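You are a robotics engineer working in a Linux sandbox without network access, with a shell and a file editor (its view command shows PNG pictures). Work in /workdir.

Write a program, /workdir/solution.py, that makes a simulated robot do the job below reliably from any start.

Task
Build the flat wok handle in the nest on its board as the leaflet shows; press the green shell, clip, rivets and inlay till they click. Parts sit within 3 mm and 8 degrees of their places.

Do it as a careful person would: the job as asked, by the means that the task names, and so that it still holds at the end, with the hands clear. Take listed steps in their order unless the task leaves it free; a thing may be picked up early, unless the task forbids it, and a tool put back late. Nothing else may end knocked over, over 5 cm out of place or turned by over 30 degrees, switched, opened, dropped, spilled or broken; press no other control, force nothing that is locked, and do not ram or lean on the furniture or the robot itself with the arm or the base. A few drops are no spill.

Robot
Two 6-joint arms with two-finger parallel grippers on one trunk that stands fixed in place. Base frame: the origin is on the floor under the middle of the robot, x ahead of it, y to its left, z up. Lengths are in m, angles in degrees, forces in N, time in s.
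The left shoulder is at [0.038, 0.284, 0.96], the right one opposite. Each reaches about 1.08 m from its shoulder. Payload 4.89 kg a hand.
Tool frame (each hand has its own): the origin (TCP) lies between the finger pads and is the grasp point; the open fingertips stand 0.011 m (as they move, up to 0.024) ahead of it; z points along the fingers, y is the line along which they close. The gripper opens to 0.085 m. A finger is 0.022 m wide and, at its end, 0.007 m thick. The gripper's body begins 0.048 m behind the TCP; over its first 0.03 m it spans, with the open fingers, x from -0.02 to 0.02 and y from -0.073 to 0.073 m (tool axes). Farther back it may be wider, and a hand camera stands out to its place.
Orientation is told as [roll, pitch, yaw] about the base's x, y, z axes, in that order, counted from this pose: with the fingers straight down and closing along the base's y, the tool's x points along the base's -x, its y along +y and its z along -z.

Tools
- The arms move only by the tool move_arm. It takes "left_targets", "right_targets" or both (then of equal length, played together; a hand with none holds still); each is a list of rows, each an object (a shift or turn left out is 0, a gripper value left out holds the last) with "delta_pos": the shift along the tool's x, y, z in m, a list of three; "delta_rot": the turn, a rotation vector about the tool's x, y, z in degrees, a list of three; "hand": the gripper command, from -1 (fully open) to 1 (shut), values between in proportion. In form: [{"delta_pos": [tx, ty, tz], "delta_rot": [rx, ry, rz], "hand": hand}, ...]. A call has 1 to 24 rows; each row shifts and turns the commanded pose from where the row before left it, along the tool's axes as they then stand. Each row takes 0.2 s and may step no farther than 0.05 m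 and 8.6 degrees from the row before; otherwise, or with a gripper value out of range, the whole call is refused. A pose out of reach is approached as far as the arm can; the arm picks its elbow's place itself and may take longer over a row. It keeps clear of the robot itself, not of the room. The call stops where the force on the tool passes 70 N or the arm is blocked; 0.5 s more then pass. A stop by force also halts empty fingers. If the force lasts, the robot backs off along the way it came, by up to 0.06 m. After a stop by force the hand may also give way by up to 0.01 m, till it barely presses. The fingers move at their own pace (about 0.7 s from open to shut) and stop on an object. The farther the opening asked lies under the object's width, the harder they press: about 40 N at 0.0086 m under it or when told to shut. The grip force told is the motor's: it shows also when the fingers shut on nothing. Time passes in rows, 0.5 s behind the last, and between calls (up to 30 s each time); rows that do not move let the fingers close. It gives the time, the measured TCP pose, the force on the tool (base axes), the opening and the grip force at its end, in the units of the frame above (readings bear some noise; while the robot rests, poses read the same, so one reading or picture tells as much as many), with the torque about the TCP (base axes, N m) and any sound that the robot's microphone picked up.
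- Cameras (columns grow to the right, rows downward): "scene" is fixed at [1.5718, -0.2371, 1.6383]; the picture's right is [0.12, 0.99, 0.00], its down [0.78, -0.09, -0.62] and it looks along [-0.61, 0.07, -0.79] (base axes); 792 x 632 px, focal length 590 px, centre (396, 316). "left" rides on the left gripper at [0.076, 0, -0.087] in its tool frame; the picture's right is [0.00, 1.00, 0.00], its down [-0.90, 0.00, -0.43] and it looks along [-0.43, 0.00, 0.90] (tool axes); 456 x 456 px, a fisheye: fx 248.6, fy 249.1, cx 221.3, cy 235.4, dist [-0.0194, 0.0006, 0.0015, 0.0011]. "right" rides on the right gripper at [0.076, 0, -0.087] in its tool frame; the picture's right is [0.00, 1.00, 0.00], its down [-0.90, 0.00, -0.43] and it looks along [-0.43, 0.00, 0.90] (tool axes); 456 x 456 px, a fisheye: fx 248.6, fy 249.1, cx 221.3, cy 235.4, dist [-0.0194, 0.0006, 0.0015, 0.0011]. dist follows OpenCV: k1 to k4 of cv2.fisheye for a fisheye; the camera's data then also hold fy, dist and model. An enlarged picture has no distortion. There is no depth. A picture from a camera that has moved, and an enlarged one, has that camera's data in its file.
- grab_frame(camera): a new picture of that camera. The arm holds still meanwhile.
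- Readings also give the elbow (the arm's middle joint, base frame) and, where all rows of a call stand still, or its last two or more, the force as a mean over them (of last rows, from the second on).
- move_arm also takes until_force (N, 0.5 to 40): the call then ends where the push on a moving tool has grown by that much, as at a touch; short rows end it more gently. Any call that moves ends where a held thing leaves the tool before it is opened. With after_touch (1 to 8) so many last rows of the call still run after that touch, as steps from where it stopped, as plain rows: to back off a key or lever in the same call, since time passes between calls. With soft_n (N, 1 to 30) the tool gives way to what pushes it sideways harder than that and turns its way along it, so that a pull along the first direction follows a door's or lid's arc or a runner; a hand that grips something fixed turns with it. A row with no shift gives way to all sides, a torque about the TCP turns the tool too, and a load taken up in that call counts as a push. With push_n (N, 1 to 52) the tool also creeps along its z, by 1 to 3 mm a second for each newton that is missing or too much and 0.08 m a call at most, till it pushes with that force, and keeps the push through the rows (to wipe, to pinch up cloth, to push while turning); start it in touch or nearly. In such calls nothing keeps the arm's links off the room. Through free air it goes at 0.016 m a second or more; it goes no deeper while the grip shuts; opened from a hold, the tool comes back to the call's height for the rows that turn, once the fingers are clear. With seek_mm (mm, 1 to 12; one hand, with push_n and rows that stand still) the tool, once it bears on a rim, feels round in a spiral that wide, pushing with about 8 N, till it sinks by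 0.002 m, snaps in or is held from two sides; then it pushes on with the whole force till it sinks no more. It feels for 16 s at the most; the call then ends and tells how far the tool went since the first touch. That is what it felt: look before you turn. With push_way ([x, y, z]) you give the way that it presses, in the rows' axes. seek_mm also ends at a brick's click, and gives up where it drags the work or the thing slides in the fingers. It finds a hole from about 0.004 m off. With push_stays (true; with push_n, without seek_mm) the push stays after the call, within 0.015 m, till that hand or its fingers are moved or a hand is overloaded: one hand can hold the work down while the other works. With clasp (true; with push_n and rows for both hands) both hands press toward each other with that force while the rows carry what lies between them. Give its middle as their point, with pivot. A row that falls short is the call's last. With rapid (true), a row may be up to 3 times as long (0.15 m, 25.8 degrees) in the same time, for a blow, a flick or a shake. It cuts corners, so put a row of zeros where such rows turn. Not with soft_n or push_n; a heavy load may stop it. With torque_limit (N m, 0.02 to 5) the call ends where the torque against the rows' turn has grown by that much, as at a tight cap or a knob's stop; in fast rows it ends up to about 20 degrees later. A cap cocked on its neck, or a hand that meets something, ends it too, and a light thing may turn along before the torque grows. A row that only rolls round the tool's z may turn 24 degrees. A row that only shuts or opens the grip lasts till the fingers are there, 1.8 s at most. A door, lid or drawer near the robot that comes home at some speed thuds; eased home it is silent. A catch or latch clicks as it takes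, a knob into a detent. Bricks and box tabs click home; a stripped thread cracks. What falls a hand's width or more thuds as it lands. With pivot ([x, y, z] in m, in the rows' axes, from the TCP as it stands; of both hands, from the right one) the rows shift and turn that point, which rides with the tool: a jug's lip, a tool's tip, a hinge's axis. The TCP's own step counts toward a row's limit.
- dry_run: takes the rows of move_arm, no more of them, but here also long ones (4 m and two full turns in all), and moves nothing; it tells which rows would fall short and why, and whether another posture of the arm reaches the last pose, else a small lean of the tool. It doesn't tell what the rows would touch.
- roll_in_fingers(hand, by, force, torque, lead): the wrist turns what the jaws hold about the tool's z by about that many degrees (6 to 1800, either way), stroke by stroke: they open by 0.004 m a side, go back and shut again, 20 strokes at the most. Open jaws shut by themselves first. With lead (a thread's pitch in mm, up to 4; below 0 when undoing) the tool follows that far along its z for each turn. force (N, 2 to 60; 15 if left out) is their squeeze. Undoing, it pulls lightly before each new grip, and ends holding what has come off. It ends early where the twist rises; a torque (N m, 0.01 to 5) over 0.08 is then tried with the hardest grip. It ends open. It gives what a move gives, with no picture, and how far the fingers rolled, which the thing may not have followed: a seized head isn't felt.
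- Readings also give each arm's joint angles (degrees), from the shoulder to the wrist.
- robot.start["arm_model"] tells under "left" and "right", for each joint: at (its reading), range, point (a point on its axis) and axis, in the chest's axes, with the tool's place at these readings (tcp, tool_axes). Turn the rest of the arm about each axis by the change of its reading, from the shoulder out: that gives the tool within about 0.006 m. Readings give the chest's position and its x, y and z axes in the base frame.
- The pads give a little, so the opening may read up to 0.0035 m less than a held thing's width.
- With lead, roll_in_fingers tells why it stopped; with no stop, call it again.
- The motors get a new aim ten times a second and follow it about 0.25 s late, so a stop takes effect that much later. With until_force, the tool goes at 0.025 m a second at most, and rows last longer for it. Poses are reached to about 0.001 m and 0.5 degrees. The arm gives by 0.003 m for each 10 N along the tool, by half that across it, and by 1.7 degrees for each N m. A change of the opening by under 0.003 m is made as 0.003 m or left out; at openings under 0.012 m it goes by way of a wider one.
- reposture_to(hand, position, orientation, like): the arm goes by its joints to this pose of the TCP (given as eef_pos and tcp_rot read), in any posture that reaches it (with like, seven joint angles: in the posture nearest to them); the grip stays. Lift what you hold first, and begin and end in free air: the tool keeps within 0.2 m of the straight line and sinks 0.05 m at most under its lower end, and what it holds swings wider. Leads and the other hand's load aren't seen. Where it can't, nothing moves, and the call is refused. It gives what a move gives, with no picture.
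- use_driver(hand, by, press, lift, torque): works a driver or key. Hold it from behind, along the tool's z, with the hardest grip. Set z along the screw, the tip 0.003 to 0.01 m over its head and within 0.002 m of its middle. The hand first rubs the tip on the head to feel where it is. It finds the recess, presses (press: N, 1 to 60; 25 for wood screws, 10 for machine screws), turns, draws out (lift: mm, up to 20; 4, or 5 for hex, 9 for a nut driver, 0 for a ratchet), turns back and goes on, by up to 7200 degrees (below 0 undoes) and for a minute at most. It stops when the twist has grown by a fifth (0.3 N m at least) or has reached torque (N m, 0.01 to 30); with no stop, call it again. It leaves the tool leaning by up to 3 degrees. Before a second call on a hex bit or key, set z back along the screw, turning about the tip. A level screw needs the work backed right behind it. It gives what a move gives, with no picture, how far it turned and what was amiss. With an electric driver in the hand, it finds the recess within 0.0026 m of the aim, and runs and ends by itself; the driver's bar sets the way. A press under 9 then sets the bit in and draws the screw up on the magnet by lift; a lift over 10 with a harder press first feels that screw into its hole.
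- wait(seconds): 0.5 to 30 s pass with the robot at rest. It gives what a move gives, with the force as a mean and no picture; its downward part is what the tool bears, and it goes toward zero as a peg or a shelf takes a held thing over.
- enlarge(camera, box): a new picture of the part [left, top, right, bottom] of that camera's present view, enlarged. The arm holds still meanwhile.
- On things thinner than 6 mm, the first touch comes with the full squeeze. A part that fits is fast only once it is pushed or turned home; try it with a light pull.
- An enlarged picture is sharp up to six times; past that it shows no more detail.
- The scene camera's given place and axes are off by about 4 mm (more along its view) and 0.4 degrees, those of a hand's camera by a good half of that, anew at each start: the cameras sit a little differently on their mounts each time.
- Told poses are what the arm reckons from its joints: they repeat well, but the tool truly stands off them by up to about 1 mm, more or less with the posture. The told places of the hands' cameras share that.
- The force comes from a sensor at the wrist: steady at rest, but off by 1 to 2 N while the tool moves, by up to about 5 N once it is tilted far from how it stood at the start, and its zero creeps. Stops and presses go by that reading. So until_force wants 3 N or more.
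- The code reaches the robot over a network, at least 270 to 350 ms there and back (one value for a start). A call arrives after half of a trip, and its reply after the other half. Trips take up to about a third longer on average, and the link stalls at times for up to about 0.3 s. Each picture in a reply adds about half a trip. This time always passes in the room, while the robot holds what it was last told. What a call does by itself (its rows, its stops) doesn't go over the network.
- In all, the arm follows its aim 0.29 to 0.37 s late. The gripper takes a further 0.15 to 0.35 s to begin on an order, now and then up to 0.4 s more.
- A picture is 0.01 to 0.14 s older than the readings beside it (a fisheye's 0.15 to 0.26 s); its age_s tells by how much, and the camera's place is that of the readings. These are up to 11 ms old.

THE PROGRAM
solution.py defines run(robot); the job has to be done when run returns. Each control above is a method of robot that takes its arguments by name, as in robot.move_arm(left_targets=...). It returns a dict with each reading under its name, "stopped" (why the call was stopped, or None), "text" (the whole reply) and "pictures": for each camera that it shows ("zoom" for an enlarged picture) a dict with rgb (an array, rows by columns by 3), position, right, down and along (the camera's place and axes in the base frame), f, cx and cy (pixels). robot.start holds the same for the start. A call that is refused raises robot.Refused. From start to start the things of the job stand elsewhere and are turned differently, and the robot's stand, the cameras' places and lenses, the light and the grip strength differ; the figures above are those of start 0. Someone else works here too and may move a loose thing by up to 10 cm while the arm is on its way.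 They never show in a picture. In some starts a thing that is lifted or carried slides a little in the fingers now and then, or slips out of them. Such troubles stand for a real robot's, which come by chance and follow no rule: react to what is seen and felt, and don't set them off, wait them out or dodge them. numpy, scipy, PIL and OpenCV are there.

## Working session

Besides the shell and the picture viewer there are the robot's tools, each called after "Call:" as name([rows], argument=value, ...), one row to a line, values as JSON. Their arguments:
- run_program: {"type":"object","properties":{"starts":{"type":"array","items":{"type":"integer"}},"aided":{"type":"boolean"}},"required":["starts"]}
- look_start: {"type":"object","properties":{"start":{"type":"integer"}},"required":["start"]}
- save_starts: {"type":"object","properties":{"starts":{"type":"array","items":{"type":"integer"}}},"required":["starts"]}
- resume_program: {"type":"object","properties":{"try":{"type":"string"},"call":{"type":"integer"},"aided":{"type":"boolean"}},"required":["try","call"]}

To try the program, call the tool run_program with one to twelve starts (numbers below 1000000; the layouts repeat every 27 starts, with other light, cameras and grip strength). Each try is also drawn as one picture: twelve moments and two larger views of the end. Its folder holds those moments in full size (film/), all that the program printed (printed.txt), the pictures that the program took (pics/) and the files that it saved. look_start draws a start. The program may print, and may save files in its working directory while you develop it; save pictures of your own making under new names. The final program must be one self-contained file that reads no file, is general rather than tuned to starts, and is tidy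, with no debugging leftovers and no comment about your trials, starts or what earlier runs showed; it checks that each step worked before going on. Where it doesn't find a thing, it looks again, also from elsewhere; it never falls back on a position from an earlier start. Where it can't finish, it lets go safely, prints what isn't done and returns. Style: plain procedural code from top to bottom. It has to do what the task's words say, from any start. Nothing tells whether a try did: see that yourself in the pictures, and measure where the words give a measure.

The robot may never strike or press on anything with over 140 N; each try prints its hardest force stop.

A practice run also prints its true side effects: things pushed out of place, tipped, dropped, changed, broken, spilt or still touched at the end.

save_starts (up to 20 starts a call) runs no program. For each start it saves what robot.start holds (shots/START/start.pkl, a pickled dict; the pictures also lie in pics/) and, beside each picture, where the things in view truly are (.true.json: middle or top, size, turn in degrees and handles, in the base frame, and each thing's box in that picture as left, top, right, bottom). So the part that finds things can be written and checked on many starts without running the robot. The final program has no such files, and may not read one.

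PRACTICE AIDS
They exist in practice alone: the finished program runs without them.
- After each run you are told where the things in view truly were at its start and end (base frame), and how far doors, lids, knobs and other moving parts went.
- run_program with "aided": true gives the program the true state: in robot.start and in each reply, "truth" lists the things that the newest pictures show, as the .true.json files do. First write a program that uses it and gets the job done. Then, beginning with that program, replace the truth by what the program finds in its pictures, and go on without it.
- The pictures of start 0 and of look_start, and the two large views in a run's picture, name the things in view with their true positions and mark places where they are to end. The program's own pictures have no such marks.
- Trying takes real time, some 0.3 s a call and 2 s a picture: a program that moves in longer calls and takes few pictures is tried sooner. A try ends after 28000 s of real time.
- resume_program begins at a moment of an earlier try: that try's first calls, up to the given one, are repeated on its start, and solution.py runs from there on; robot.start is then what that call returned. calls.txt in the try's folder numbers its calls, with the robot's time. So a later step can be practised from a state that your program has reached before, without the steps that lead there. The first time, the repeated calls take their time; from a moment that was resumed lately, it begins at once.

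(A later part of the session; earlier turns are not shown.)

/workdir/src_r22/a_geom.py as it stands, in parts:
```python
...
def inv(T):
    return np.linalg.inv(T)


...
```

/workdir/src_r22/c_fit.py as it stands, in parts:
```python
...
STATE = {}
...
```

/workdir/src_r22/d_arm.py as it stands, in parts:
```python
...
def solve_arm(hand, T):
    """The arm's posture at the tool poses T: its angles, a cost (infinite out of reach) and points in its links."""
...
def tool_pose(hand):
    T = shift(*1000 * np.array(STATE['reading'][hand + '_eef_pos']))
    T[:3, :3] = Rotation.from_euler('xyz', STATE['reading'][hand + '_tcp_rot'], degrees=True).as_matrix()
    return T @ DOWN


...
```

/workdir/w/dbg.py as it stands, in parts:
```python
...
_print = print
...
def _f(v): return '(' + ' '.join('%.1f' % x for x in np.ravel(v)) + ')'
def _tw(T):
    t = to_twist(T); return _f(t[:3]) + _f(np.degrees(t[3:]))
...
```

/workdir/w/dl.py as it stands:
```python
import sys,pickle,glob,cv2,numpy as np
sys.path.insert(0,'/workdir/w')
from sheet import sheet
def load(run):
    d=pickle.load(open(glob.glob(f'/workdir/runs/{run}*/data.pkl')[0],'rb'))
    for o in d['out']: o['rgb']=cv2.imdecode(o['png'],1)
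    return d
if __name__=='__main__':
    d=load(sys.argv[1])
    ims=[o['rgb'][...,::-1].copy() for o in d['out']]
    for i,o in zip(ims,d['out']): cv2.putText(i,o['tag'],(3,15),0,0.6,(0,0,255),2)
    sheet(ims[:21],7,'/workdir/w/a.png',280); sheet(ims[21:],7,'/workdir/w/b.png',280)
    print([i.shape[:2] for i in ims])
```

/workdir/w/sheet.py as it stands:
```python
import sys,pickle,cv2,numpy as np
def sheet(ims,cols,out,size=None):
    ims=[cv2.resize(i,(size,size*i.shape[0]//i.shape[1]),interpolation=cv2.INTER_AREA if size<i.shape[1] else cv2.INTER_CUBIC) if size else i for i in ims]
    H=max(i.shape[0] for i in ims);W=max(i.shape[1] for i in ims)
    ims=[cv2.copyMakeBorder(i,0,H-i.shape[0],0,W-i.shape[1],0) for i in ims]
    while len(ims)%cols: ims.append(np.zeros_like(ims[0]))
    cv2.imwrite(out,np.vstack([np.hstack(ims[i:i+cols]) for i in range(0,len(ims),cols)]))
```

```bash
cd /workdir && cat src/d_arm.py
```

```text
# ---------------------------------------------------------------- the arms: reach and clearance

SIDE = {'left': -1, 'right': 1}
UPPER_ARM, FOREARM, WRIST_OFFSET, WRIST_LINK, HAND_LENGTH = 425, 392, 133, 100, 242
DOWN = np.diag([-1.0, 1, -1, 1])
FULLY_OPEN = 85.2
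TIP_SKIN = 1.4  # how much longer a fingertip looks than it feels


def solve_arm(hand, T):
    """The arm's posture at the tool poses T: its angles, a cost (infinite out of reach) and points in its links."""
    s, x, z = SIDE[hand], T[..., :3, 0], T[..., :3, 2]
    shoulder = STATE['shoulder'][hand]
    wrist = T[..., :3, 3] - HAND_LENGTH * z - shoulder
    radius = np.maximum(np.hypot(wrist[..., 0], wrist[..., 1]), 2 * WRIST_OFFSET)
    heading = np.arctan2(wrist[..., 1], wrist[..., 0]) - s * np.arcsin(WRIST_OFFSET / radius)
    ahead = np.stack([np.cos(heading), np.sin(heading), 0 * heading], -1)
    across = np.cross(Z, ahead)
    link = unit(np.cross(z, across))
    end = wrist - WRIST_LINK * link
    out, up = dot(end, ahead), end[..., 2]
    stretch = np.hypot(out, up)
    elbow = np.arccos(np.clip((stretch ** 2 - UPPER_ARM ** 2 - FOREARM ** 2) / (2 * UPPER_ARM * FOREARM), -1, 1))
    lift = np.arctan2(out, up) - np.arctan2(FOREARM * np.sin(elbow), UPPER_ARM + FOREARM * np.cos(elbow))
    pitch = np.arctan2(-link[..., 2], dot(link, ahead))
    bend = np.arcsin(np.clip(dot(z, across), -1, 1))
    roll = np.arctan2(dot(np.cross(x, link), z), -dot(link, x))
    angles = np.degrees(np.stack([heading, pitch, bend, roll], -1))
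    size, fold = np.abs(angles), np.degrees(lift + elbow - pitch)
    fine = (stretch < 808) & (stretch > 300) & (size[..., 2] < 66) & (size[..., 3] < 170) & (fold > 20) & (fold < 262)
    cost = (np.maximum(stretch - 765, 0) / 35) ** 2 + (np.maximum(size[..., 2] - 40, 0) / 25) ** 2
    cost = cost + (np.maximum(size[..., 3] - 140, 0) / 35) ** 2
    corner = end - s * WRIST_OFFSET * across
    knee = UPPER_ARM * (np.sin(lift)[..., None] * ahead + np.cos(lift)[..., None] * Z)
    links = [wrist, (wrist + end) / 2, end, (end + corner) / 2]
    links += [corner + k * (knee - corner) for k in (-0.1, 0, 0.15, 0.3, 0.5)]
    return {'angles': angles, 'cost': np.where(fine, cost, np.inf), 'links': np.stack(links, -2) + shoulder}


def tool_axes(heading, pitch, bend, roll):
    return turn(Z, heading) @ turn(Y, pitch) @ turn(X, bend) @ DOWN @ turn(Z, roll)


def tip_ahead(opening):
    """How far the fingertips stand ahead of the TCP."""
    return np.sqrt(57.15 ** 2 - (opening / 2 - 4.9) ** 2) - 33.2


def finger_solids(opening):
    h, tip = opening / 2, tip_ahead(opening)
    return [v * [1, s, 1] for s in (1, -1)
            for v in (box(-11, 11, h, h + 6.5, tip - 36, tip), box(-7.5, 7.5, h + 6.5, h + 13, tip - 44, tip - 5))]


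def pad_model(opening):
    h, tip = opening / 2 + 0.2, tip_ahead(opening) + TIP_SKIN
    pad = np.array([[x, y, z] for z, x in rounded(tip - 37.4, tip, 10.95, 0, 4.7, 3) for y in (h, h + 6.7)])
    seam = np.array([[10.95, h + 1.55, tip - 37.2], [10.95, h + 1.55, tip - 3]])
    links = [box(-7.5, 7.5, h + 6.7, h + 13, tip - 45, tip - 6.5), box(-8, 8, h + 3, h + 16, tip - 70, tip - 38)]
    sides = np.array([[1, 1, 1], [1, -1, 1]])
    return make_model('neutral', [(pad * s, 0) for s in sides], [(seam * s, X) for s in sides], 1.5,
                      [link * s for link in links for s in sides])


def palm_solids(opening):
    h, tip = opening / 2, tip_ahead(opening) + TIP_SKIN
    outline = [(15, h, tip - 38), (15, h + 12, tip - 35), (15, h + 33, tip - 42), (19.5, 64 + h / 4, -60),
               (19.5, 64 + h / 4, -92), (19.5, 0, -92)]
    linkage = np.array([[s * x, y, z] for x, y, z in outline for s in (1, -1)])
    return [linkage, linkage * [1, -1, 1], box(-15, 15, -25, 25, -100, -48)]


def surface_points(vertices, spacing):
    """Points spread over the surface of a convex solid."""
    points = []
    for a, b, c in vertices[ConvexHull(vertices).simplices]:
        n = int(np.ceil(max(np.linalg.norm([b - a, c - a, c - b], axis=1)) / spacing))
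        i, j = np.triu_indices(n + 1)
        points.append(a + np.outer(i, b - a) / n + np.outer(n - j, c - a) / n)
    points = np.vstack([vertices] + points)
    first = np.unique(np.round(points / (0.8 * spacing)), axis=0, return_index=True)[1]
    return np.vstack([vertices, points[first]])


WRIST_POINTS = np.vstack([surface_points(v, 14) for v in (
    lathe(0, 0, [(39, -100), (41, -290)]), box(-58, -30, -16, 16, -120, -82), box(39, 99, -17, 17, -125, -83))])
BALL = 58 * unit(np.array([[x, y, z] for x in (-1, 0, 1) for y in (-1, 0, 1) for z in (-1, 0, 1) if x or y or z]))
HAND_POINTS = {}


def hand_points(opening):
    """Points on the fingers, and on the rest of the hand, in the tool's frame."""
    key = round(opening)
    if key not in HAND_POINTS:
        HAND_POINTS[key] = (np.vstack([surface_points(v, 2.5) for v in finger_solids(key)]),
                            np.vstack([surface_points(v, 8) for v in palm_solids(key)] + [WRIST_POINTS]))
    return HAND_POINTS[key]


MAP_CORNER, MAP_SIZE = np.array([-700, -400]), np.array([1400, 1000])


def raise_map(heights, vertices):
    planes = planes_of(vertices)
    x0, y0 = np.clip(np.floor(vertices[:, :2].min(0) - MAP_CORNER), 0, MAP_SIZE).astype(int)
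    x1, y1 = np.clip(np.ceil(vertices[:, :2].max(0) - MAP_CORNER) + 1, 0, MAP_SIZE).astype(int)
    x, y = np.arange(x0, x1)[:, None] + MAP_CORNER[0], np.arange(y0, y1) + MAP_CORNER[1]
    top, bottom = np.full((x1 - x0, y1 - y0), 1e4), np.full((x1 - x0, y1 - y0), -1e4)
    for a, b, c, d in planes:
        level = -(a * x + b * y + d) / (c if abs(c) > 1e-6 else 1e-6)
        top, bottom = (np.minimum(top, level), bottom) if c > -1e-6 else (top, np.maximum(bottom, level))
    np.maximum(heights[x0:x1, y0:y1], np.where(top >= bottom, top, -1e4), out=heights[x0:x1, y0:y1], casting='unsafe')


def height_map(solids, under=None):
    heights = np.full(MAP_SIZE, -500, np.float32) if under is None else under.copy()
    for vertices in solids:
        raise_map(heights, vertices)
    return heights


GROUND_MAP = height_map(GROUND)
FIXED_MAP = height_map(CLUTTER, GROUND_MAP)


def solids_of(poses):
    """The solids of the parts at these poses, in the board's frame."""
    to_board = inv(STATE['board'])
    return [apply(to_board @ T, v) for name, T in poses.items() for v in MODELS[kind_of(name)]['solids']]


def survey_map(poses):
    """Heights over the board with the parts at these poses: as they are, and widened by 1, 3 and 8 mm."""
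    exact = height_map(solids_of(poses), FIXED_MAP)
    near, roomy, wide = (cv2.dilate(exact, cv2.getStructuringElement(cv2.MORPH_ELLIPSE, (n, n))) for n in (3, 7, 17))
    return {'exact': exact, 'near': near, 'roomy': roomy, 'wide': wide}


def kind_of(name):
    return name.split()[0]


def on_board(points):
    return apply(inv(STATE['board']), points)


def map_at(table, points):
    """What a map of the bench holds at points of the base frame."""
    cell = np.clip(np.round(on_board(points)[..., :2] - MAP_CORNER).astype(int), 0, MAP_SIZE - 1)
    return table[cell[..., 0], cell[..., 1]]


def heights_above(heights, points):
    return points[..., 2] - BENCH_HEIGHT - map_at(heights, points)


def arm_clearance(hand, T, heights):
    return heights_above(heights, solve_arm(hand, T)['links'][:, None] + BALL).min() - 15


def clearance(hand, T, heights):
    """The least height of the hand, its load and the arm over a height map."""
    if STATE['board'] is None:
        return T[2, 3] - HIGH_ABOVE_BENCH
    points, load = list(hand_points(STATE['opening'][hand])), STATE['load']
    if load is not None and load['hand'] == hand:
        points.append(apply(load['pose'], MODELS[load['kind']]['edges'][:, :3]))
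    return min(heights_above(heights, apply(T, np.vstack(points))).min(), arm_clearance(hand, T, heights))


# ---------------------------------------------------------------- moving

BENCH_HEIGHT, HIGH_ABOVE_BENCH = 759, 960


class Trouble(Exception):
    """A step did not work as planned."""


class Missing(Trouble):
    """A part is nowhere to be seen."""


def begin(robot):
    start = robot.start
    chest = frame(*start['chest axes'], 1000 * np.array(start['chest position']))
    STATE.update(robot=robot, reading=start, board=None, load=None, poses={}, done=[], clicked=False, busy=None)
    STATE['shoulder'] = {hand: apply(chest, 1000 * np.array(start['arm_model'][hand]['point'][0])) for hand in SIDE}
    STATE['aim'] = {hand: tool_pose(hand) for hand in SIDE}
    STATE['opening'] = {hand: FULLY_OPEN for hand in SIDE}
    MOUNT.update({camera: np.eye(4) for camera in MOUNT})
    WOOD.clear()


def tool_pose(hand):
    T = shift(*1000 * np.array(STATE['reading'][hand + '_eef_pos']))
    T[:3, :3] = Rotation.from_euler('xyz', STATE['reading'][hand + '_tcp_rot'], degrees=True).as_matrix()
    return T @ DOWN


def jaw_gap(hand):
    return 1000 * STATE['reading'][hand + '_width']


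def listen(reply):
    sounds = reply['text'].partition('heard:')[2]
    STATE['clicked'] |= 'snap' in sounds or 'click' in sounds


def send(hand, rows, **options):
    reply = STATE['robot'].move_arm(**{hand + '_targets': rows}, **options)
    STATE['reading'] = reply
    listen(reply)
    if STATE['load'] is not None and 'left the tool' in (reply['stopped'] or ''):
        STATE['load']['lost'] = True
    return reply


def follow(hand, poses, step=40, **options):
    """Moves the tool through the poses in rows of at most step mm; says whether it went all the way."""
    rows, here = [], STATE['aim'][hand]
    for goal in poses:
        move = to_twist(inv(here) @ goal)
        count = int(max(1, np.ceil(np.linalg.norm(move[:3]) / step), np.ceil(turn_between(here, goal) / 8.4)))
        part = from_twist(move / count)
        for _ in range(count):
            rows.append({'delta_pos': (part[:3, 3] / 1000).tolist(),
                         'delta_rot': np.degrees(move[3:] / count).tolist()})
            part[:3, 3] = part[:3, :3].T @ part[:3, 3]
        here = goal
    for first in range(0, len(rows), 24):
        if send(hand, rows[first:first + 24], **options)['stopped']:
            break
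    arrived = not STATE['reading']['stopped'] and is_near(tool_pose(hand), here, 8, 4)
    STATE['aim'][hand] = here if arrived else tool_pose(hand)
    return arrived


def set_opening(hand, opening):
    if abs(opening - STATE['opening'][hand]) > 0.5:
        send(hand, [{'hand': float(np.clip(1 - 2 * opening / FULLY_OPEN, -1, 1))}])
        STATE['opening'][hand] = opening


def upper_hull(values):
    """The lowest arch over a row of values."""
    n = len(values)
    corners = [0]
    while corners[-1] < n - 1:
        i = corners[-1]
        corners.append(i + 1 + int(np.argmax((values[i + 1:] - values[i]) / np.arange(1, n - i))))
    return np.interp(np.arange(n), corners, values[corners])


def plan_path(hand, start, goal, heights, pull, haste):
    """Poses from start to goal that arch over what is in the way, or None if some are out of reach.

    The path is drawn toward the shoulder by pull mm; with haste above 0 the tool turns early, below 0 late.
    """
    a, b = solve_arm(hand, start)['angles'], solve_arm(hand, goal)['angles']
    swing = Rotation.from_matrix(np.array([tool_axes(*(a + t * (b - a)))[:3, :3] for t in np.linspace(0, 1, 9)]))
    degrees = np.degrees((swing[:-1].inv() * swing[1:]).magnitude().sum()) * (1 + abs(haste))
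    step = 45 if STATE['load'] is None else 30
    count = int(max(2, np.ceil((np.linalg.norm(goal[:3, 3] - start[:3, 3]) + 2 * pull) / step), np.ceil(degrees / 7.8)))
    path = []
    for t in np.linspace(0, 1, 3 * count + 1):
        T = tool_axes(*(a + (t + haste * t * (1 - t)) * (b - a)))
        T[:3, 3] = start[:3, 3] + t * (goal[:3, 3] - start[:3, 3])
        T[:3, 3] += pull * np.sin(np.pi * t) * unit((STATE['shoulder'][hand] - T[:3, 3]) * [1, 1, 0])
        path.append(T)
    path = np.array(path)
    path[:, 2, 3] = upper_hull(path[:, 2, 3] + [max(0, 12 - clearance(hand, T, heights)) for T in path])
    path = path[::3]
    path = path[int(path[0, 2, 3] < start[2, 3] + 1):count + int(path[-1, 2, 3] > goal[2, 3] + 1)]
    return [*path, goal] if np.isfinite(solve_arm(hand, path)['cost']).all() else None


def travel(hand, goal):
    """Takes the hand to a pose in free air, with the other hand out of the way."""
    if STATE['busy'] not in (None, hand):
        park(STATE['busy'])
    STATE['busy'] = hand
    maps = {} if STATE['board'] is None else survey_map(STATE['poses'])
    for margin, pull, haste in product(('wide', 'roomy'), (0, 30, 70, 130, 200), (0, 1, -1)):
        path = plan_path(hand, STATE['aim'][hand], goal, maps.get(margin), pull, haste)
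        if path is not None:
            break
    else:
        raise Trouble('there is no free way for the %s hand' % hand)
    if not follow(hand, path, 49):
        slipped = STATE['load'] is not None and STATE['load']['lost']
        raise Trouble('it slipped out of the fingers' if slipped else 'the %s hand was stopped on its way' % hand)


def park(hand):
    STATE['busy'] = hand
    travel(hand, shift(420, -480 * SIDE[hand], 1090) @ DOWN)
    STATE['busy'] = None


# ---------------------------------------------------------------- taking pictures

CAMERA = frame(Y, [-0.9023, 0, -0.4311], [-0.4311, 0, 0.9023], [76, 0, -87])
VIEW_AXES = np.array([turn(Z, azimuth) @ turn(Y, lean) @ turn(Z, yaw - azimuth) @ DOWN for yaw in range(0, 360, 15)
                      for lean in (0, 15, 30, 45) for azimuth in range(0, 360, 30 if lean else 360)])


def take_view(hand, points, margin=0):
    """An enlarged picture from the hand's camera that holds these points and margin mm round them."""
    lens = STATE['robot'].start['pictures'][hand]
    points = (np.reshape(points, (-1, 1, 3)) + margin / 58 * BALL).reshape(-1, 3)
    q = apply(inv(tool_pose(hand) @ CAMERA @ MOUNT[hand]), points)
    angle = np.arctan2(np.hypot(q[:, 0], q[:, 1]), q[:, 2])
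    angle *= 1 + sum(k * angle ** (2 * i + 2) for i, k in enumerate(lens['dist']))
    pixels = unit(q[:, :2]) * angle[:, None] * [lens['f'], lens['fy']] + [lens['cx'], lens['cy']]
    size = np.array(lens['rgb'].shape[1::-1])
    low, high = np.clip(pixels.min(0), 40, size - 40), np.clip(pixels.max(0), 40, size - 40)
    half = np.maximum((high - low) / 2, 36)
    corners = np.r_[(low + high) / 2 - half, (low + high) / 2 + half]
    reply = STATE['robot'].enlarge(camera=hand, box=corners.tolist())
    listen(reply)
    view = make_view(reply['pictures']['zoom'], hand)
    tool = STATE['aim'][hand] = view['told'] @ inv(CAMERA)
    gap = jaw_gap(hand)
    solids = [v + TIP_SKIN * Z for v in finger_solids(gap)] + palm_solids(gap)
    view['screens'] = [planes_of(apply(tool, v)) - [0, 0, 0, 0.8] for v in solids]
    return view


def viewpoint(hand, target, toward, distance, facing=None, rays=(-5, 8, 20)):
    """The handiest tool pose whose camera sees the target from about that way and distance, and its cost."""
    aims = unit(np.array([[-np.tan(np.radians(b)), side, 1] for b in rays for side in (-0.3, 0, 0.3)]))
    T = np.repeat(VIEW_AXES, len(aims), axis=0)
    aims = np.tile(aims, (len(VIEW_AXES), 1))
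    T[:, :3, 3] = target - np.einsum('nij,nj->ni', T[:, :3, :3], CAMERA[:3, 3] + distance * aims)
    arm = solve_arm(hand, T)
    ray = np.einsum('nij,nj->ni', T[:, :3, :3], aims)
    cost = arm['cost'] + (angle_between(-ray, toward) / 8) ** 2 + (angle_between(T[:, :3, 2], -Z) / 45) ** 2
    cost += 2 * aims[:, 1] ** 2
    if facing is None:
        cost += np.abs(arm['angles'] - solve_arm(hand, STATE['aim'][hand])['angles']).max(1) / 50
        cost += (arm['angles'][:, 3] / 150) ** 2
    else:
        cost += (angle_between(T[:, :3, 1] * [1, 1, 0], np.cross(Z, facing)) / 20) ** 2
    heights = survey_map(STATE['poses'])['wide']
    for i in np.argsort(cost)[:400]:
        if np.isfinite(cost[i]) and clearance(hand, T[i], heights) > 15:
            return T[i], cost[i]
    return None, np.inf


def look_from(hand, target, toward, distance, **options):
    """Brings the camera to where it sees the target from about that way (board's axes), farther off if need be."""
    toward = STATE['board'][:3, :3] @ toward
    best, least = None, np.inf
    for farther in (1, 1.4, 2):
        T, cost = viewpoint(hand, target, toward, distance * farther, **options)
        if cost + 4 * (farther - 1) < least:
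            best, least = T, cost + 4 * (farther - 1)
        if least < 5:
            break
    if best is None:
        raise Trouble('the %s camera finds no place to look from' % hand)
    travel(hand, best)
```

```bash
cd /workdir && for f in mk.sh dbg.py res.py resat.sh ed.py lg.sh show.py mock.py t30.py t33.py; do echo "=== $f"; cat w/$f; done; ls runs 2>/dev/null | tail -20; ls
```

```text
=== mk.sh
#!/bin/bash
# usage: mk.sh [extra files]
cd /workdir; cat src/[a-z]_*.py "$@" > solution.py; python -c "import ast;ast.parse(open('solution.py').read())"; wc -l solution.py
=== dbg.py


# ---- development hooks
import pickle as _pk, time as _tm, re as _re, resource as _rs, traceback as _tb
np.set_printoptions(precision=2, suppress=True, linewidth=200)
cv2.setNumThreads(1)
_V, _t0, _out = [], _tm.time(), open('log.txt', 'w')
_print = print
def print(*a, **k):
    _print(*a, **k)
    if not k: _print('[%4.0f 0 0 v0] !!' % STATE['reading']['clock'], *a, file=_out)
def _log(*a): print('[%4.0f %4.0f %3.0f v%d]' % (STATE['reading']['clock'], _tm.time() - _t0, _tm.process_time(), len(_V)), *a, file=_out, flush=True)
def wrist_force(hand): return np.array(STATE['reading'][hand + '_wrist_force'])
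def _f(v): return '(' + ' '.join('%.1f' % x for x in np.ravel(v)) + ')'
def _tw(T):
    t = to_twist(T); return _f(t[:3]) + _f(np.degrees(t[3:]))
def _wrap(name, after=None, before=None):
    old = globals()[name]
    def new(*a, **k):
        s = before(*a, **k) if before else None
        r = old(*a, **k)
        if after: after(r, s, *a, **k)
        return r
    globals()[name] = new
def _snap(): return {'poses': dict(STATE['poses']), 'load': STATE['load'] and dict(STATE['load']), 'aim': dict(STATE['aim']), 'done': list(STATE['done'])}
def _view(v, s, hand, *a):
    _V.append({'png': cv2.imencode('.png', v['rgb'])[1], **{k: v[k] for k in ('camera', 'told', 'f', 'centre', 'screens')}, 'by': _tb.extract_stack()[-3].name, 'before': _snap(), 'fits': [], 'gap': jaw_gap(hand)})
    v['id'] = len(_V) - 1
_wrap('take_view', _view)
def _settled(r, s, model, T, views, *a, **k):
    kind = [n for n, m in MODELS.items() if m is model]
    for v in views:
        if kind and 'id' in v: _V[v['id']]['fits'].append((kind[0], r[0], r[1]))
_wrap('settle', _settled)
_wrap('adjust_mount', lambda r, s, hand, *a: _log('mount', hand, _tw(MOUNT[hand]), 'shell', _f(r[0][:3, 3]), 'score %.2f' % r[1]))
_wrap('survey', lambda r, s, n: _log('survey', {k: _f(on_board(T[:3, 3])) for k, T in STATE['poses'].items()}))
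def _best(kind, first): return max([f[2] for v in _V[first:] for f in v['fits'] if f[0] == kind] + [0])
_wrap('confirm', lambda r, s, n, *a: _log('confirm', n, r, '%.2f' % _best(kind_of(n), s), ('misfit ' + _f(deviation(n)) + _f(apply(inv(place_of(n)), STATE['poses'][n][:3, 3]))) if over_handle(n) else _f(on_board(middle_of(kind_of(n), STATE['poses'][n]))) + ' tilt %.0f' % angle_between(STATE['poses'][n][:3, 2], Z)), lambda n, *a: len(_V))
_wrap('choose_grasp', lambda p, s, n, g, *a: p and _log('plan', n, len(g), a[1], p and '%s cost %.1f w %.0f+%.1f/%.1f lean %.0f>%.0f grip %s' % (p['hand'], p['cost'], p['width'], (p['opening'] - p['width']) / 2, (p['release'] - p['width']) / 2, angle_between((p['from'] @ p['grip'])[:3, 2], -Z), angle_between((p['to'] @ p['grip'])[:3, 2], -Z), _f(inv(p['grip'])[:3, 3]))))
_wrap('creep', lambda r, s, hand, *a: _log('  creep left %.1f' % r, 'F', _f(wrist_force(hand)), 'gap %.1f' % jaw_gap(hand)))
_wrap('pick_up', lambda r, s, n, p: _log('  picked gap %.1f' % jaw_gap(p['hand']), 'seen %.2f' % _V[-1]['fits'][-1][2], 'off', _f(_V[-1]['fits'][-1][1][:3, 3] - p['from'][:3, 3])))
_wrap('refit_load', lambda r, s, v: _log('  load', _f([f[2] * 10 for f in _V[-1]['fits'][-3:]]), 'moved', _f(STATE['load']['pose'][:3, 3] - s[:3, 3]), _f(np.degrees(to_twist(STATE['load']['pose'] @ inv(s))[3:])), 'SLID' * (STATE['load']['gripped'] is not s)), lambda v: STATE['load']['gripped'])
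_wrap('square_up', lambda r, s: _log('squared'))
_wrap('refit_handle', lambda r, s, v, p: _log('  whole' * (p > 2), '  handle %.2f' % _V[v[-1]['id']]['fits'][-1][2], _f(apply(inv(s), STATE['poses']['lower'][:3, 3])[:2]), '%.2f' % np.degrees(to_twist(inv(s) @ STATE['poses']['lower'])[5])), lambda v, p: STATE['poses']['lower'])
_wrap('feel_for_seat', lambda r, s, h, l: _log('  seek moved', _f(apply(inv(STATE['poses']['lower']), STATE['aim'][h][:3, 3]) - s), STATE['reading']['text'].split('\n')[0][:0]), lambda h, l: apply(inv(STATE['poses']['lower']), STATE['aim'][h][:3, 3]))
_wrap('set_board', lambda r, s, T: _log('BOARD', _f(STATE['board'][:3, 3])))
_wrap('drag', lambda r, s, n: _log('DRAG', n))
_wrap('press', lambda r, s, n: _log('press', n, STATE['clicked']))
_known = _re.compile(r'^(clock|left|right|chest|hardest press)')
def _sent(r, s, hand, rows, **o):
    extra = [l for l in r['text'].split('\n') if l and not _known.match(l)]
    if r['stopped'] or extra: _log('    >', {k: v for k, v in o.items() if k != 'push_way'}, r['stopped'] and r['stopped'].replace('the force on the tool changed by as much as was asked', 'touch')[:60], [l[:200] for l in extra if l != r['stopped']], 'F', _f(wrist_force(hand)))
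    elif 'push_n' in o: _log('    push', o['push_n'], _f(tool_pose(hand)[:3, 3]), 'F', _f(wrist_force(hand)))
_wrap('send', _sent)
_wrap('fit_part', lambda r, s, n: _log('DONE', n))
_line_up, _spoilt = line_up, set()
def line_up(place):
    _line_up(place)
    n = STATE['load']['name']
    if INJECT and n in INJECT and n not in _spoilt:
        _spoilt.add(n); _log('INJECT', n); nudge(STATE['load']['hand'], STATE['board'][:3, :3] @ INJECT[n])
INJECT = {}
_wrap('search_heap', lambda r, s, n, v, lo, hi: _log('HEAP', n, [(_f(on_board(middle_of(kind_of(n), T))), '%.0f' % angle_between(T[:3, 2], Z), '%.2f' % c) for T, c in r[:3]]))
_send, _rng, _dropped, DROPS = send, np.random.default_rng(), [], 0.55
def send(hand, rows, **o):
    L = STATE['load']
    if L and not L['lost'] and not o and len(rows) > 2 and _tb.extract_stack()[-3].name == 'travel' and _tb.extract_stack()[-4].name != 'put_back' and _dropped.count(L['name']) < 1 and _rng.random() < DROPS:
        _dropped.append(L['name']); k = int(_rng.integers(0, len(rows) - 1)); _log('DROP', L['name'], k, len(rows))
        STATE['opening'][hand] = min(L['width'] + 8, FULLY_OPEN); rows = rows[:k + 3]
        rows[k]['hand'] = 1 - 2 * STATE['opening'][hand] / FULLY_OPEN
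        r = _send(hand, rows); r['stopped'] = 'dropped on purpose'; L['lost'] = True
        return r
    return _send(hand, rows, **o)
_run = run
def run(robot):
    if int(robot.start['right_eef_pos'][0] * 1e4 + .5) % 2: INJECT.clear()
    try: _run(robot)
    finally:
        _pk.dump({'V': _V, 'mount': MOUNT, 'wood': WOOD, 'board': STATE['board'], 'end': _snap()}, open('dbg.pkl', 'wb'))
        _print('done', len(STATE['done']))
        _log('end', 'done', len(STATE['done']), 'rss', _rs.getrusage(0).ru_maxrss // 1024)
=== res.py

# ---- resume harness
import json as _js
class _Proxy:
    def __init__(s, robot, start): s._r, s.start = robot, start
    def __getattr__(s, k): return getattr(s._r, k)
def _run(robot):
    C = _js.load(open('/workdir/w/res.json'))
    first = _pk.load(open('/workdir/shots/%s/start.pkl' % C['run'].split('start')[1], 'rb'))
    D = _pk.load(open('/workdir/runs/%s/dbg.pkl' % C['run'], 'rb'))
    begin(_Proxy(robot, {**first, **{k: v for k, v in robot.start.items() if k != 'pictures'}}))
    MOUNT.update(D['mount']); WOOD.update(D['wood']); o = D['V'][C['view']]; b = o['before']
    STATE.update(poses=dict(b['poses']), done=list(b['done']), busy=o['camera'], board=D['V'][20]['before']['poses']['lower'] @ inv(NEST))
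    STATE['opening'] = {h: jaw_gap(h) for h in SIDE}
    del D
    exec(C.get('code', ''), globals())
    try:
        for name in C['parts']:
            fit_part(name); note_done(name)
    except Trouble as trouble:
        print('Stopped', trouble)
=== resat.sh
#!/bin/bash
# resat.sh RUN VIEW 'parts json' [codefile]: writes res.json, prints the call to resume at
python - "$@" <<'P'
import sys,json
run,view=sys.argv[1],int(sys.argv[2])
json.dump({'run':run,'view':view,'parts':json.loads(sys.argv[3]),'code':open(sys.argv[4]).read() if len(sys.argv)>4 else ''},open('/workdir/w/res.json','w'))
calls=[l.split() for l in open(f'/workdir/runs/{run}/calls.txt')]
n=[i for i,c in enumerate(calls) if c[3]=='enlarge'][view]
while calls[n][3]!='move_arm': n-=1
print('resume at',calls[n])
P
/workdir/w/mk.sh /workdir/w/dbg.py /workdir/w/res.py
=== ed.py
def sub(f,a,b,n=1):
    s=open('/workdir/src/'+f).read(); assert s.count(a)>=1,(f,a); open('/workdir/src/'+f,'w').write(s.replace(a,b) if n==0 else s.replace(a,b,n))
def rep(f,start,end,new):
    s=open('/workdir/src/'+f).read(); a=s.index(start); b=s.index(end,a) if end else len(s); open('/workdir/src/'+f,'w').write(s[:a]+new+s[b:])
=== lg.sh
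#!/bin/bash
# lg.sh RUN from to  (clock range)
f=$(ls -d /workdir/runs/$1*)/log.txt; [ -f $f ] || f=$(ls -d /workdir/runs/$1*)/printed.txt
awk -v a=${2:-0} -v b=${3:-99999} '/^\[/{s=$0; sub(/^\[ */,"",s); split(s,p," "); t=p[1]+0} t>=a && t<=b' $f | sed -E 's/^\[ *([0-9]+) +[0-9]+ +[0-9]+ (v[0-9]+)\]/\1 \2/; s/stopped in row ([0-9]+) \((left|right) hand\): touch; the commanded pose now? */touch/; s/\{.until_force.: [0-9]+\} //; s/ \[\]//; s/-0\.0/0/g; s/ 0\.0/ 0/g' | cut -c1-${W:-170}
=== show.py
exec(open('/workdir/w/env.py').read())
def dbg(run):
    global D
    D=pickle.load(open(glob.glob(f'/workdir/runs/{run}*/dbg.pkl')[0],'rb')); begin(R0)
    MOUNT.update(D['mount']); WOOD.update(D['wood']); STATE['board']=D['board']; return D
def V(i):
    o=D['V'][i]; t=o['told']
    v=make_view({'rgb':cv2.imdecode(o['png'],1),'right':t[:3,0],'down':t[:3,1],'along':t[:3,2],'position':t[:3,3]/1000,'f':o['f'],'cx':o['centre'][0]+.5,'cy':o['centre'][1]+.5},o['camera'])
    v['screens']=o['screens']; return v
def restore(i):
    b=D['V'][i]['before']; STATE.update(poses=dict(b['poses']),load=b['load'] and dict(b['load']),aim=dict(b['aim']),done=list(b['done']))
if __name__=='__main__':
    dbg(sys.argv[1]); ids=[]
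    for a in sys.argv[2].split(','):
        ids+=range(int(a.split('-')[0]),int(a.split('-')[-1])+1)
    size=int(sys.argv[3]) if len(sys.argv)>3 else 390; raw=len(sys.argv)>4
    ims=[]
    for i in ids:
        if i>=len(D['V']): break
        o=D['V'][i]; best={}
        for k,T,s in o['fits']:
            if s>best.get(k,(0,-1))[1]: best[k]=(T,s)
        im=overlay(V(i),[] if raw else [(k,T) for k,(T,s) in best.items()],1.5 if size<500 else 2)
        cv2.putText(im,f"{i} {o['by']} "+' '.join(f'{k[:2]}{s:.2f}' for k,(T,s) in best.items()),(4,26),0,.9,(255,0,0),2); ims.append(im)
    sheet(ims,max(1,min(len(ids),1600//size)),'/workdir/w/a.png',size)
=== mock.py
# a robot that moves as told and shows plain wood: exercises the search paths
exec(open('/workdir/w/show.py').read().split("if __name__")[0])
class Mock:
    class Refused(Exception): pass
    def __init__(s):
        s.start=R0.start; s.r={k:v for k,v in s.start.items() if k!='pictures'}; s.r.update(stopped=None,text=''); s.n=0
    def T(s,h):
        T=shift(*1000*np.array(s.r[h+'_eef_pos'])); T[:3,:3]=Rotation.from_euler('xyz',s.r[h+'_tcp_rot'],degrees=True).as_matrix(); return T@DOWN
    def move_arm(s,left_targets=None,right_targets=None,**o):
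        h='left' if left_targets else 'right'; T=s.T(h); s.n+=1
        assert 1<=len(left_targets or right_targets)<=24
        for row in left_targets or right_targets:
            p,r=np.array(row.get('delta_pos',[0,0,0])),np.array(row.get('delta_rot',[0,0,0]))
            assert np.linalg.norm(p)<=.05 and np.linalg.norm(r)<=8.6
            T=T@from_twist(np.r_[1000*p,np.radians(r)])
            if 'hand' in row: s.r[h+'_width']=(1-row['hand'])/2*.0852
        s.r=dict(s.r); s.r[h+'_eef_pos']=(T[:3,3]/1000).tolist(); s.r[h+'_tcp_rot']=Rotation.from_matrix((T@DOWN)[:3,:3]).as_euler('xyz',degrees=True).tolist()
        return s.r
    def enlarge(s,camera,box):
        C=s.T(camera)@CAMERA; s.n+=1
        rgb=np.uint8(np.clip(np.random.default_rng(s.n).normal([195,177,142],2,(456,456,3)),0,255))
        rgb[200:215,200:215]=30; rgb[100:130,300:340]=(190,40,50); rgb[300:330,100:140]=235
        return dict(s.r,pictures={'zoom':{'rgb':rgb,'position':C[:3,3]/1000,'right':C[:3,0],'down':C[:3,1],'along':C[:3,2],'f':500,'cx':228,'cy':228}})
if __name__=='__main__':
    _look=look_from
    def look_from(hand,target,toward,distance,**o):
        _look(hand,target,toward,distance,**o)
        if distance==430: e=(STATE['aim'][hand]@CAMERA)[:3,3]; print('  ',hand,on_board(target)[:2].round(),(on_board(e)-on_board(target)).round(),end='')
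    for xy in ((873,-216),(873,-74),(732,-145),(803,-74),(908,-180)):
        begin(Mock()); park('left'); set_board(shift(*xy,759)@turn(Z,-45)); STATE['poses']['rivet 1']=STATE['board']@shift(-80,0,6)@turn(Y,94)
        t=time.time()
        try: locate('rivet 1'); print('found?')
        except Trouble as e: print('\n',xy,e,round(time.time()-t))
    begin(Mock()); set_board(shift(803,-145,759)@turn(Z,-45)); park('left')
    for n in ('inlay','white'):
        STATE['poses'][n]=STATE['board']@shift(-80,0,6)
        try: fit_part(n)
        except Trouble as e: print(e)
=== t30.py
exec(open('/workdir/w/show.py').read().split("if __name__")[0])
D=dbg('023_start301')
for a in (119,123,157):
    restore(a); print(D['V'][a]['by'],D['V'][a+1]['by'])
    close_views=lambda n:[V(a),V(a+1)]; t=time.time()
    print(confirm('inlay',False), time.time()-t); T=STATE['poses']['inlay']; print(on_board(T[:3,3]),angle_between(T[:3,2],Z),support(MODELS['inlay'],T,close_views(0)))
STATE.update(busy='right',tried=[],detour=np.inf)
def pick_up(n,p):
    print({k:p[k] for k in('cost','hand','width','opening','rank')},'tilt %.0f lean %.0f>%.0f'%(angle_between(p['to'][:3,2],Z),angle_between((p['from']@p['grip'])[:3,2],-Z),angle_between((p['to']@p['grip'])[:3,2],-Z)),on_board(p['to'][:3,3])); STATE['poses'][n]=p['to']
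set_down=insert=lambda *a:0; drag=lambda n:print('drag')
move_part('inlay',32)
D=dbg('023_start305'); restore(148); STATE['poses'].pop('rivet 2',0)
vs=[V(i) for i in range(148,156)]
fits=search('rivet 2',vs,np.array([-620,-150]),np.array([-400,260])); print([(on_board(T[:3,3]),s) for T,s in fits])
STATE['poses']['rivet 2']=fits[0][0]; STATE.update(busy='right',tried=[],detour=np.inf); move_part('rivet 2',32)
=== t33.py
import pickle,numpy as np
R=pickle.load(open('/workdir/w/logs.pkl','rb'))
np.set_printoptions(precision=2,suppress=True,linewidth=200)
ramp=lambda v,a,b:np.clip((v-a)/(b-a),0,1)
bad=lambda x:x[0][:3]=='025' and (x[3]=='balance' and x[0][-3:] in('311','314','315','316') and x[1]>43 or x[3]=='tang' and x[0][-3:]=='314' and 24<x[1]<81)
def F(x):
    logs=x[7]['logs']; light,red,yellow=logs.mean(1),logs[:,0]-logs[:,1],logs[:,1]-logs[:,2]
    warm,unt=red+yellow,ramp(red,-.28,-.2)*ramp(red,.3,.15)
    return float((unt*ramp(light,-.75,-.35)*(0.5+0.5*ramp(warm,-.05,-.18))).mean())
for isbad in(0,1):
  for k in('tang','white','balance','clip'):
    r=[x for x in R if x[3]==k and x[2]=='close_views' and bad(x)==isbad]
    g={}
    for x in r: g.setdefault((x[0],x[4]),[]).append(x)
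    rows=sorted((round(float(np.mean([F(x) for x in v])),2),round(float(v[0][4]),2),v[0][0][1:3]+v[0][0][-4:],v[0][1],int(v[0][6])) for v in g.values())
    if rows: print(isbad,k,len(rows),np.percentile([r[0] for r in rows],[0,5,10,25,50,75,90,100]),rows[:7] if not isbad else rows[-22:])
023_start308
023_start309
024_start310
024_start311
024_start312
024_start313
024_start314
024_start315
024_start316
024_start317
024_start318
025_start310
025_start311
025_start312
025_start313
025_start314
025_start315
025_start316
025_start317
025_start318
new
pics
runs
shots
solution.py
src
src_pre_tidy
src_r13
src_r15
src_r18
src_r19
src_r22
start0
w
```

```bash
cd /workdir && cp -r src src_r25 && cat w/env.py; ls -t w/*.py | head -8; cat w/t32.py; cat w/t31.py; nproc; free -g
```

```text
import os; os.environ['OMP_NUM_THREADS']='1'; os.environ['OPENBLAS_NUM_THREADS']='1'
import sys,glob,pickle,time
sys.path.insert(0,'/workdir/w')
from dl import load
from sheet import sheet
for _f in sorted(glob.glob('/workdir/src/[a-z]_*.py')): exec(compile(open(_f).read(),_f,'exec'))
cv2.setNumThreads(1)
np.set_printoptions(precision=2,suppress=True,linewidth=200)
RUNS=[r.split('/')[3] for r in sorted(glob.glob('/workdir/runs/0[01][089]_start*/data.pkl'))]
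class R0: start=pickle.load(open('/workdir/shots/0/start.pkl','rb'))
def views(d,tag,hand=None):
    out=[]
    for o in d['out']:
        if o['tag'].startswith(tag) and hand in(None,o['hand']):
            v=make_view(dict(o['pic'],rgb=o['rgb']),o['hand']); v['screens']=o['screens']; v['o']=o; out.append(v)
    return out
def overlay(v,items,scale=2,col=(255,0,0)):
    im=cv2.resize(np.clip(v['rgb'],0,255).astype(np.uint8)[...,::-1].copy(),None,fx=scale,fy=scale,interpolation=cv2.INTER_CUBIC)
    for m,T in items:
        m=MODELS[m] if isinstance(m,str) else m
        for p in draw_edges(m,T,v)['pixels']:
            q=(p+0.5)*scale-0.5; cv2.circle(im,(int(round(q[0])),int(round(q[1]))),1 if scale>1.5 else 0,col[::-1],-1)
    return im
def yaw(T): return np.degrees(np.arctan2(T[1,0],T[0,0]))
w/t33.py
w/t32.py
w/t31.py
w/mock.py
w/dbg.py
w/t30.py
w/t29.py
w/t28.py
exec(open('/workdir/w/show.py').read().split("if __name__")[0])
import multiprocessing as mp
CORE={k:np.vstack([0.85*surface_points(v,4)+0.15*v.mean(0) for v in m['solids']]) for k,m in MODELS.items()}
def shares(kind,T,v):
    P=apply(T,CORE[kind]); px=project(v,P); keep=in_picture(v,px)&~hidden(P,camera_pose(v)[:3,3],v['screens'])
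    if keep.sum()<5: return None
    logs=np.log(np.float32(sample(v['rgb'],px[keep][None])[0])+12)-WOOD[v['camera']]; return {'logs':logs}
def one(run):
    D=dbg(run); out=[]
    for i,o in enumerate(D['V']):
        if o['by'] not in('close_views','pick_up','bring','line_up'): continue
        best={}
        for k,T,s in o['fits']:
            if k in('tang','white','balance','clip') and s>best.get(k,(0,-1))[1]: best[k]=(T,s)
        for k,(T,s) in best.items():
            if s<0.75*FOUND[k]: continue
            restore(i); STATE['board']=D['board']; v=V(i)
            names=[n for n in PLACES if kind_of(n)==k and n not in STATE['done']]
            if not names: continue
            n=names[0]
            if STATE['load'] is None or STATE['load']['name']!=n:
                STATE['poses'][n]=T; STATE['load']=None; v=screened([v],n)[0]
            sh=shares(k,T,v)
            if sh: 
                x,y,_=apply(inv(STATE['poses']['lower']),middle_of(k,T))
                out.append((run,i,o['by'],k,s,abs(x)<95 and abs(y)<22,angle_between(T[:3,2],Z),sh))
    return out
runs=[r.split('/')[3] for r in sorted(glob.glob('/workdir/runs/02[35]_start*/dbg.pkl')+glob.glob('/workdir/runs/01[679]_start*/dbg.pkl'))]
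with mp.Pool(2) as p: R=sum(p.map(one,runs),[])
pickle.dump(R,open('/workdir/w/logs.pkl','wb'))
exec(open('/workdir/w/show.py').read().split("if __name__")[0])
import multiprocessing as mp
CORE={k:np.vstack([0.85*surface_points(v,4)+0.15*v.mean(0) for v in m['solids']]) for k,m in MODELS.items()}
def shares(kind,T,v):
    P=apply(T,CORE[kind]); px=project(v,P); keep=in_picture(v,px)&~hidden(P,camera_pose(v)[:3,3],v['screens'])
    if keep.sum()<5: return None
    return {c:float(sample(likeness(v,c),px[keep][None]).mean()) for c in ('pale','black','green','red','brass')}
def one(run):
    D=dbg(run); out=[]
    for i,o in enumerate(D['V']):
        if o['by'] not in('close_views','pick_up','bring','line_up'): continue
        best={}
        for k,T,s in o['fits']:
            if k!='lower' and s>best.get(k,(0,-1))[1]: best[k]=(T,s)
        for k,(T,s) in best.items():
            if s<0.75*FOUND[k]: continue
            restore(i); STATE['board']=D['board']; v=V(i)
            names=[n for n in PLACES if kind_of(n)==k and n not in STATE['done']]
            if not names: continue
            n=names[0]
            if STATE['load'] is None or STATE['load']['name']!=n:
                STATE['poses'][n]=T; STATE['load']=None; v=screened([v],n)[0]
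            sh=shares(k,T,v)
            if sh: 
                x,y,_=apply(inv(STATE['poses']['lower']),middle_of(k,T))
                out.append((run,i,o['by'],k,s,abs(x)<95 and abs(y)<22,angle_between(T[:3,2],Z),sh))
    return out
runs=[r.split('/')[3] for r in sorted(glob.glob('/workdir/runs/02[35]_start*/dbg.pkl')+glob.glob('/workdir/runs/019_start*/dbg.pkl'))]
with mp.Pool(4) as p: R=sum(p.map(one,runs),[])
pickle.dump(R,open('/workdir/w/shares.pkl','wb'))
2
               total        used        free      shared  buff/cache   available
Mem:               3           0           3           0           0           3
Swap:              0           0           0
```

```bash
cd /workdir && W=200 w/lg.sh 025_start310 | tail -45; sed -n 236,256p runs/025_start310/calls.txt | cut -c1-250
```

```text
608 v127 confirm clip True 0.83 (-152.4 -22.8 5.1) tilt 90
608 v127 plan clip 2 0 right cost 13.0 w 41+7.0/7.0 lean 60>30 grip (-7.5 0 21.8)
614 v0 !! The steel neck clip: the right hand was stopped on its way.
624 v129   whole   handle 0.61 (0.0 0.1) 00
636 v141 survey {'lower': '(125.9 -44.3 0)', 'tang': '(61.4 -43.5 4.5)', 'white': '(74.4 -43.5 13.3)', 'balance': '(132.3 -44.8 10.7)', 'liner': '(191.1 -44.5 14.0)', 'green': '(125.9 -44.3 9.0)', 'cl
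652 v143 confirm clip True 0.81 (-152.3 -23.3 4.9) tilt 90
652 v143 plan clip 2 0 right cost 13.1 w 41+7.0/7.0 lean 60>30 grip (-7.5 0 22.8)
659 v0 !! The steel neck clip: the right hand was stopped on its way.
666 v145 confirm clip True 0.82 (-152.2 -23.2 5.0) tilt 90
666 v145 plan clip 2 0 right cost 13.0 w 41+7.0/7.0 lean 60>30 grip (-7.5 0 21.8)
673 v0 !! The steel neck clip: the right hand was stopped on its way.
683 v147   whole   handle 0.61 (0.2 -0.2) 02
694 v159 survey {'lower': '(126.2 -44.5 0)', 'tang': '(61.6 -43.7 4.5)', 'white': '(74.6 -43.7 13.3)', 'balance': '(132.5 -44.9 10.7)', 'liner': '(191.3 -44.7 14.0)', 'green': '(126.2 -44.5 9.0)', 'cl
710 v161 confirm clip True 0.84 (-152.5 -22.9 5.1) tilt 90
710 v161 plan clip 2 0 right cost 13.0 w 41+7.0/7.0 lean 60>30 grip (-7.5 0 21.8)
717 v0 !! The steel neck clip: the right hand was stopped on its way.
724 v163 confirm clip True 0.81 (-152.4 -23.0 5.1) tilt 90
724 v163 plan clip 2 0 right cost 13.0 w 41+7.0/7.0 lean 60>30 grip (-7.5 0 21.8)
731 v0 !! The steel neck clip: the right hand was stopped on its way.
740 v165   whole   handle 0.62 (-0.2 0.2) 00
752 v177 survey {'lower': '(125.9 -44.3 0)', 'tang': '(61.4 -43.5 4.5)', 'white': '(74.4 -43.5 13.3)', 'balance': '(132.3 -44.8 10.7)', 'liner': '(191.1 -44.5 14.0)', 'green': '(125.9 -44.3 9.0)', 'cl
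772 v179 confirm clip True 0.82 (-152.4 -23.0 5.0) tilt 90
772 v179 plan clip 2 0 right cost 13.0 w 41+7.0/7.0 lean 60>30 grip (-7.5 0 21.8)
778 v0 !! The steel neck clip: the right hand was stopped on its way.
786 v181 confirm clip True 0.82 (-152.5 -22.9 5.1) tilt 90
786 v181 plan clip 2 0 right cost 13.0 w 41+7.0/7.0 lean 60>30 grip (-7.5 0 21.8)
792 v0 !! The steel neck clip: the right hand was stopped on its way.
802 v183   whole   handle 0.61 (0.4 -0.1) 01
814 v195 survey {'lower': '(126.3 -44.4 0)', 'tang': '(61.8 -43.6 4.5)', 'white': '(74.8 -43.6 13.3)', 'balance': '(132.7 -44.9 10.7)', 'liner': '(191.5 -44.6 14.0)', 'green': '(126.3 -44.4 9.0)', 'cl
834 v197 confirm clip True 0.82 (-152.4 -23.0 5.1) tilt 90
834 v197 plan clip 2 0 right cost 13.0 w 41+7.0/7.0 lean 60>30 grip (-7.5 0 21.8)
841 v0 !! The steel neck clip: the right hand was stopped on its way.
848 v199 confirm clip True 0.81 (-152.2 -23.1 5.1) tilt 90
848 v199 plan clip 2 0 right cost 13.0 w 41+7.0/7.0 lean 60>30 grip (-7.5 0 21.8)
855 v0 !! The steel neck clip: the right hand was stopped on its way.
865 v201   whole   handle 0.61 (-0.2 0) 01
876 v213 survey {'lower': '(126.2 -44.4 0)', 'tang': '(61.7 -43.6 4.5)', 'white': '(74.6 -43.7 13.3)', 'balance': '(132.6 -44.9 10.7)', 'liner': '(191.3 -44.6 14.0)', 'green': '(126.2 -44.4 9.0)', 'cl
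896 v215 confirm clip True 0.81 (-152.3 -22.9 5.0) tilt 90
896 v215 plan clip 2 0 right cost 13.0 w 41+7.0/7.0 lean 60>30 grip (-7.5 0 21.8)
903 v0 !! The steel neck clip: the right hand was stopped on its way.
910 v217 confirm clip True 0.82 (-152.3 -23.1 5.1) tilt 90
910 v217 plan clip 2 0 right cost 13.0 w 41+7.0/7.0 lean 60>30 grip (-7.5 0 21.8)
917 v0 !! The steel neck clip: the right hand was stopped on its way.
918 v0 !! Stopped: the steel neck clip could not be fitted. Not done: steel neck clip, first rivet, second rivet, red grip inlay.
924 v217 end done 5 rss 439
236 477.1 s move_arm
237 479.6 s move_arm
238 480.0 s enlarge
239 481.9 s move_arm
240 482.2 s enlarge
241 485.0 s move_arm
242 485.4 s enlarge
243 487.3 s move_arm
244 487.6 s enlarge
245 495.5 s move_arm
246 496.7 s move_arm
247 501.0 s move_arm
248 501.3 s enlarge
249 505.5 s move_arm
250 505.8 s enlarge
251 511.8 s move_arm
252 512.1 s enlarge
253 512.7 s enlarge
254 513.2 s enlarge
255 513.7 s enlarge
256 514.3 s enlarge
```

```bash
cd /workdir && sed -i 's/np.random.default_rng(), \[\], 0.55/np.random.default_rng(), [], 0/' w/dbg.py && cat > w/c1.py <<'E'
_follow=follow
def follow(hand,poses,*a,**k):
    start=STATE['aim'][hand]
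    r=_follow(hand,poses,*a,**k)
    if not r and not k:
        _print(STATE['reading']['text']); _print('err',_tw(inv(poses[-1])@tool_pose(hand)))
        for T in [start]+list(poses): _print(_f(T[:3,3]),_f(solve_arm(hand,T)['angles']),'%.1f'%solve_arm(hand,T)['cost'])
        raise KeyboardInterrupt
    return r
_fp=fit_part
def fit_part(n):
    try:_fp(n)
    except KeyboardInterrupt: pass
E
w/resat.sh 025_start310 125 '["clip"]' w/c1.py
```

```text
resume at ['301', '604.7', 's', 'move_arm']
2085 solution.py
```

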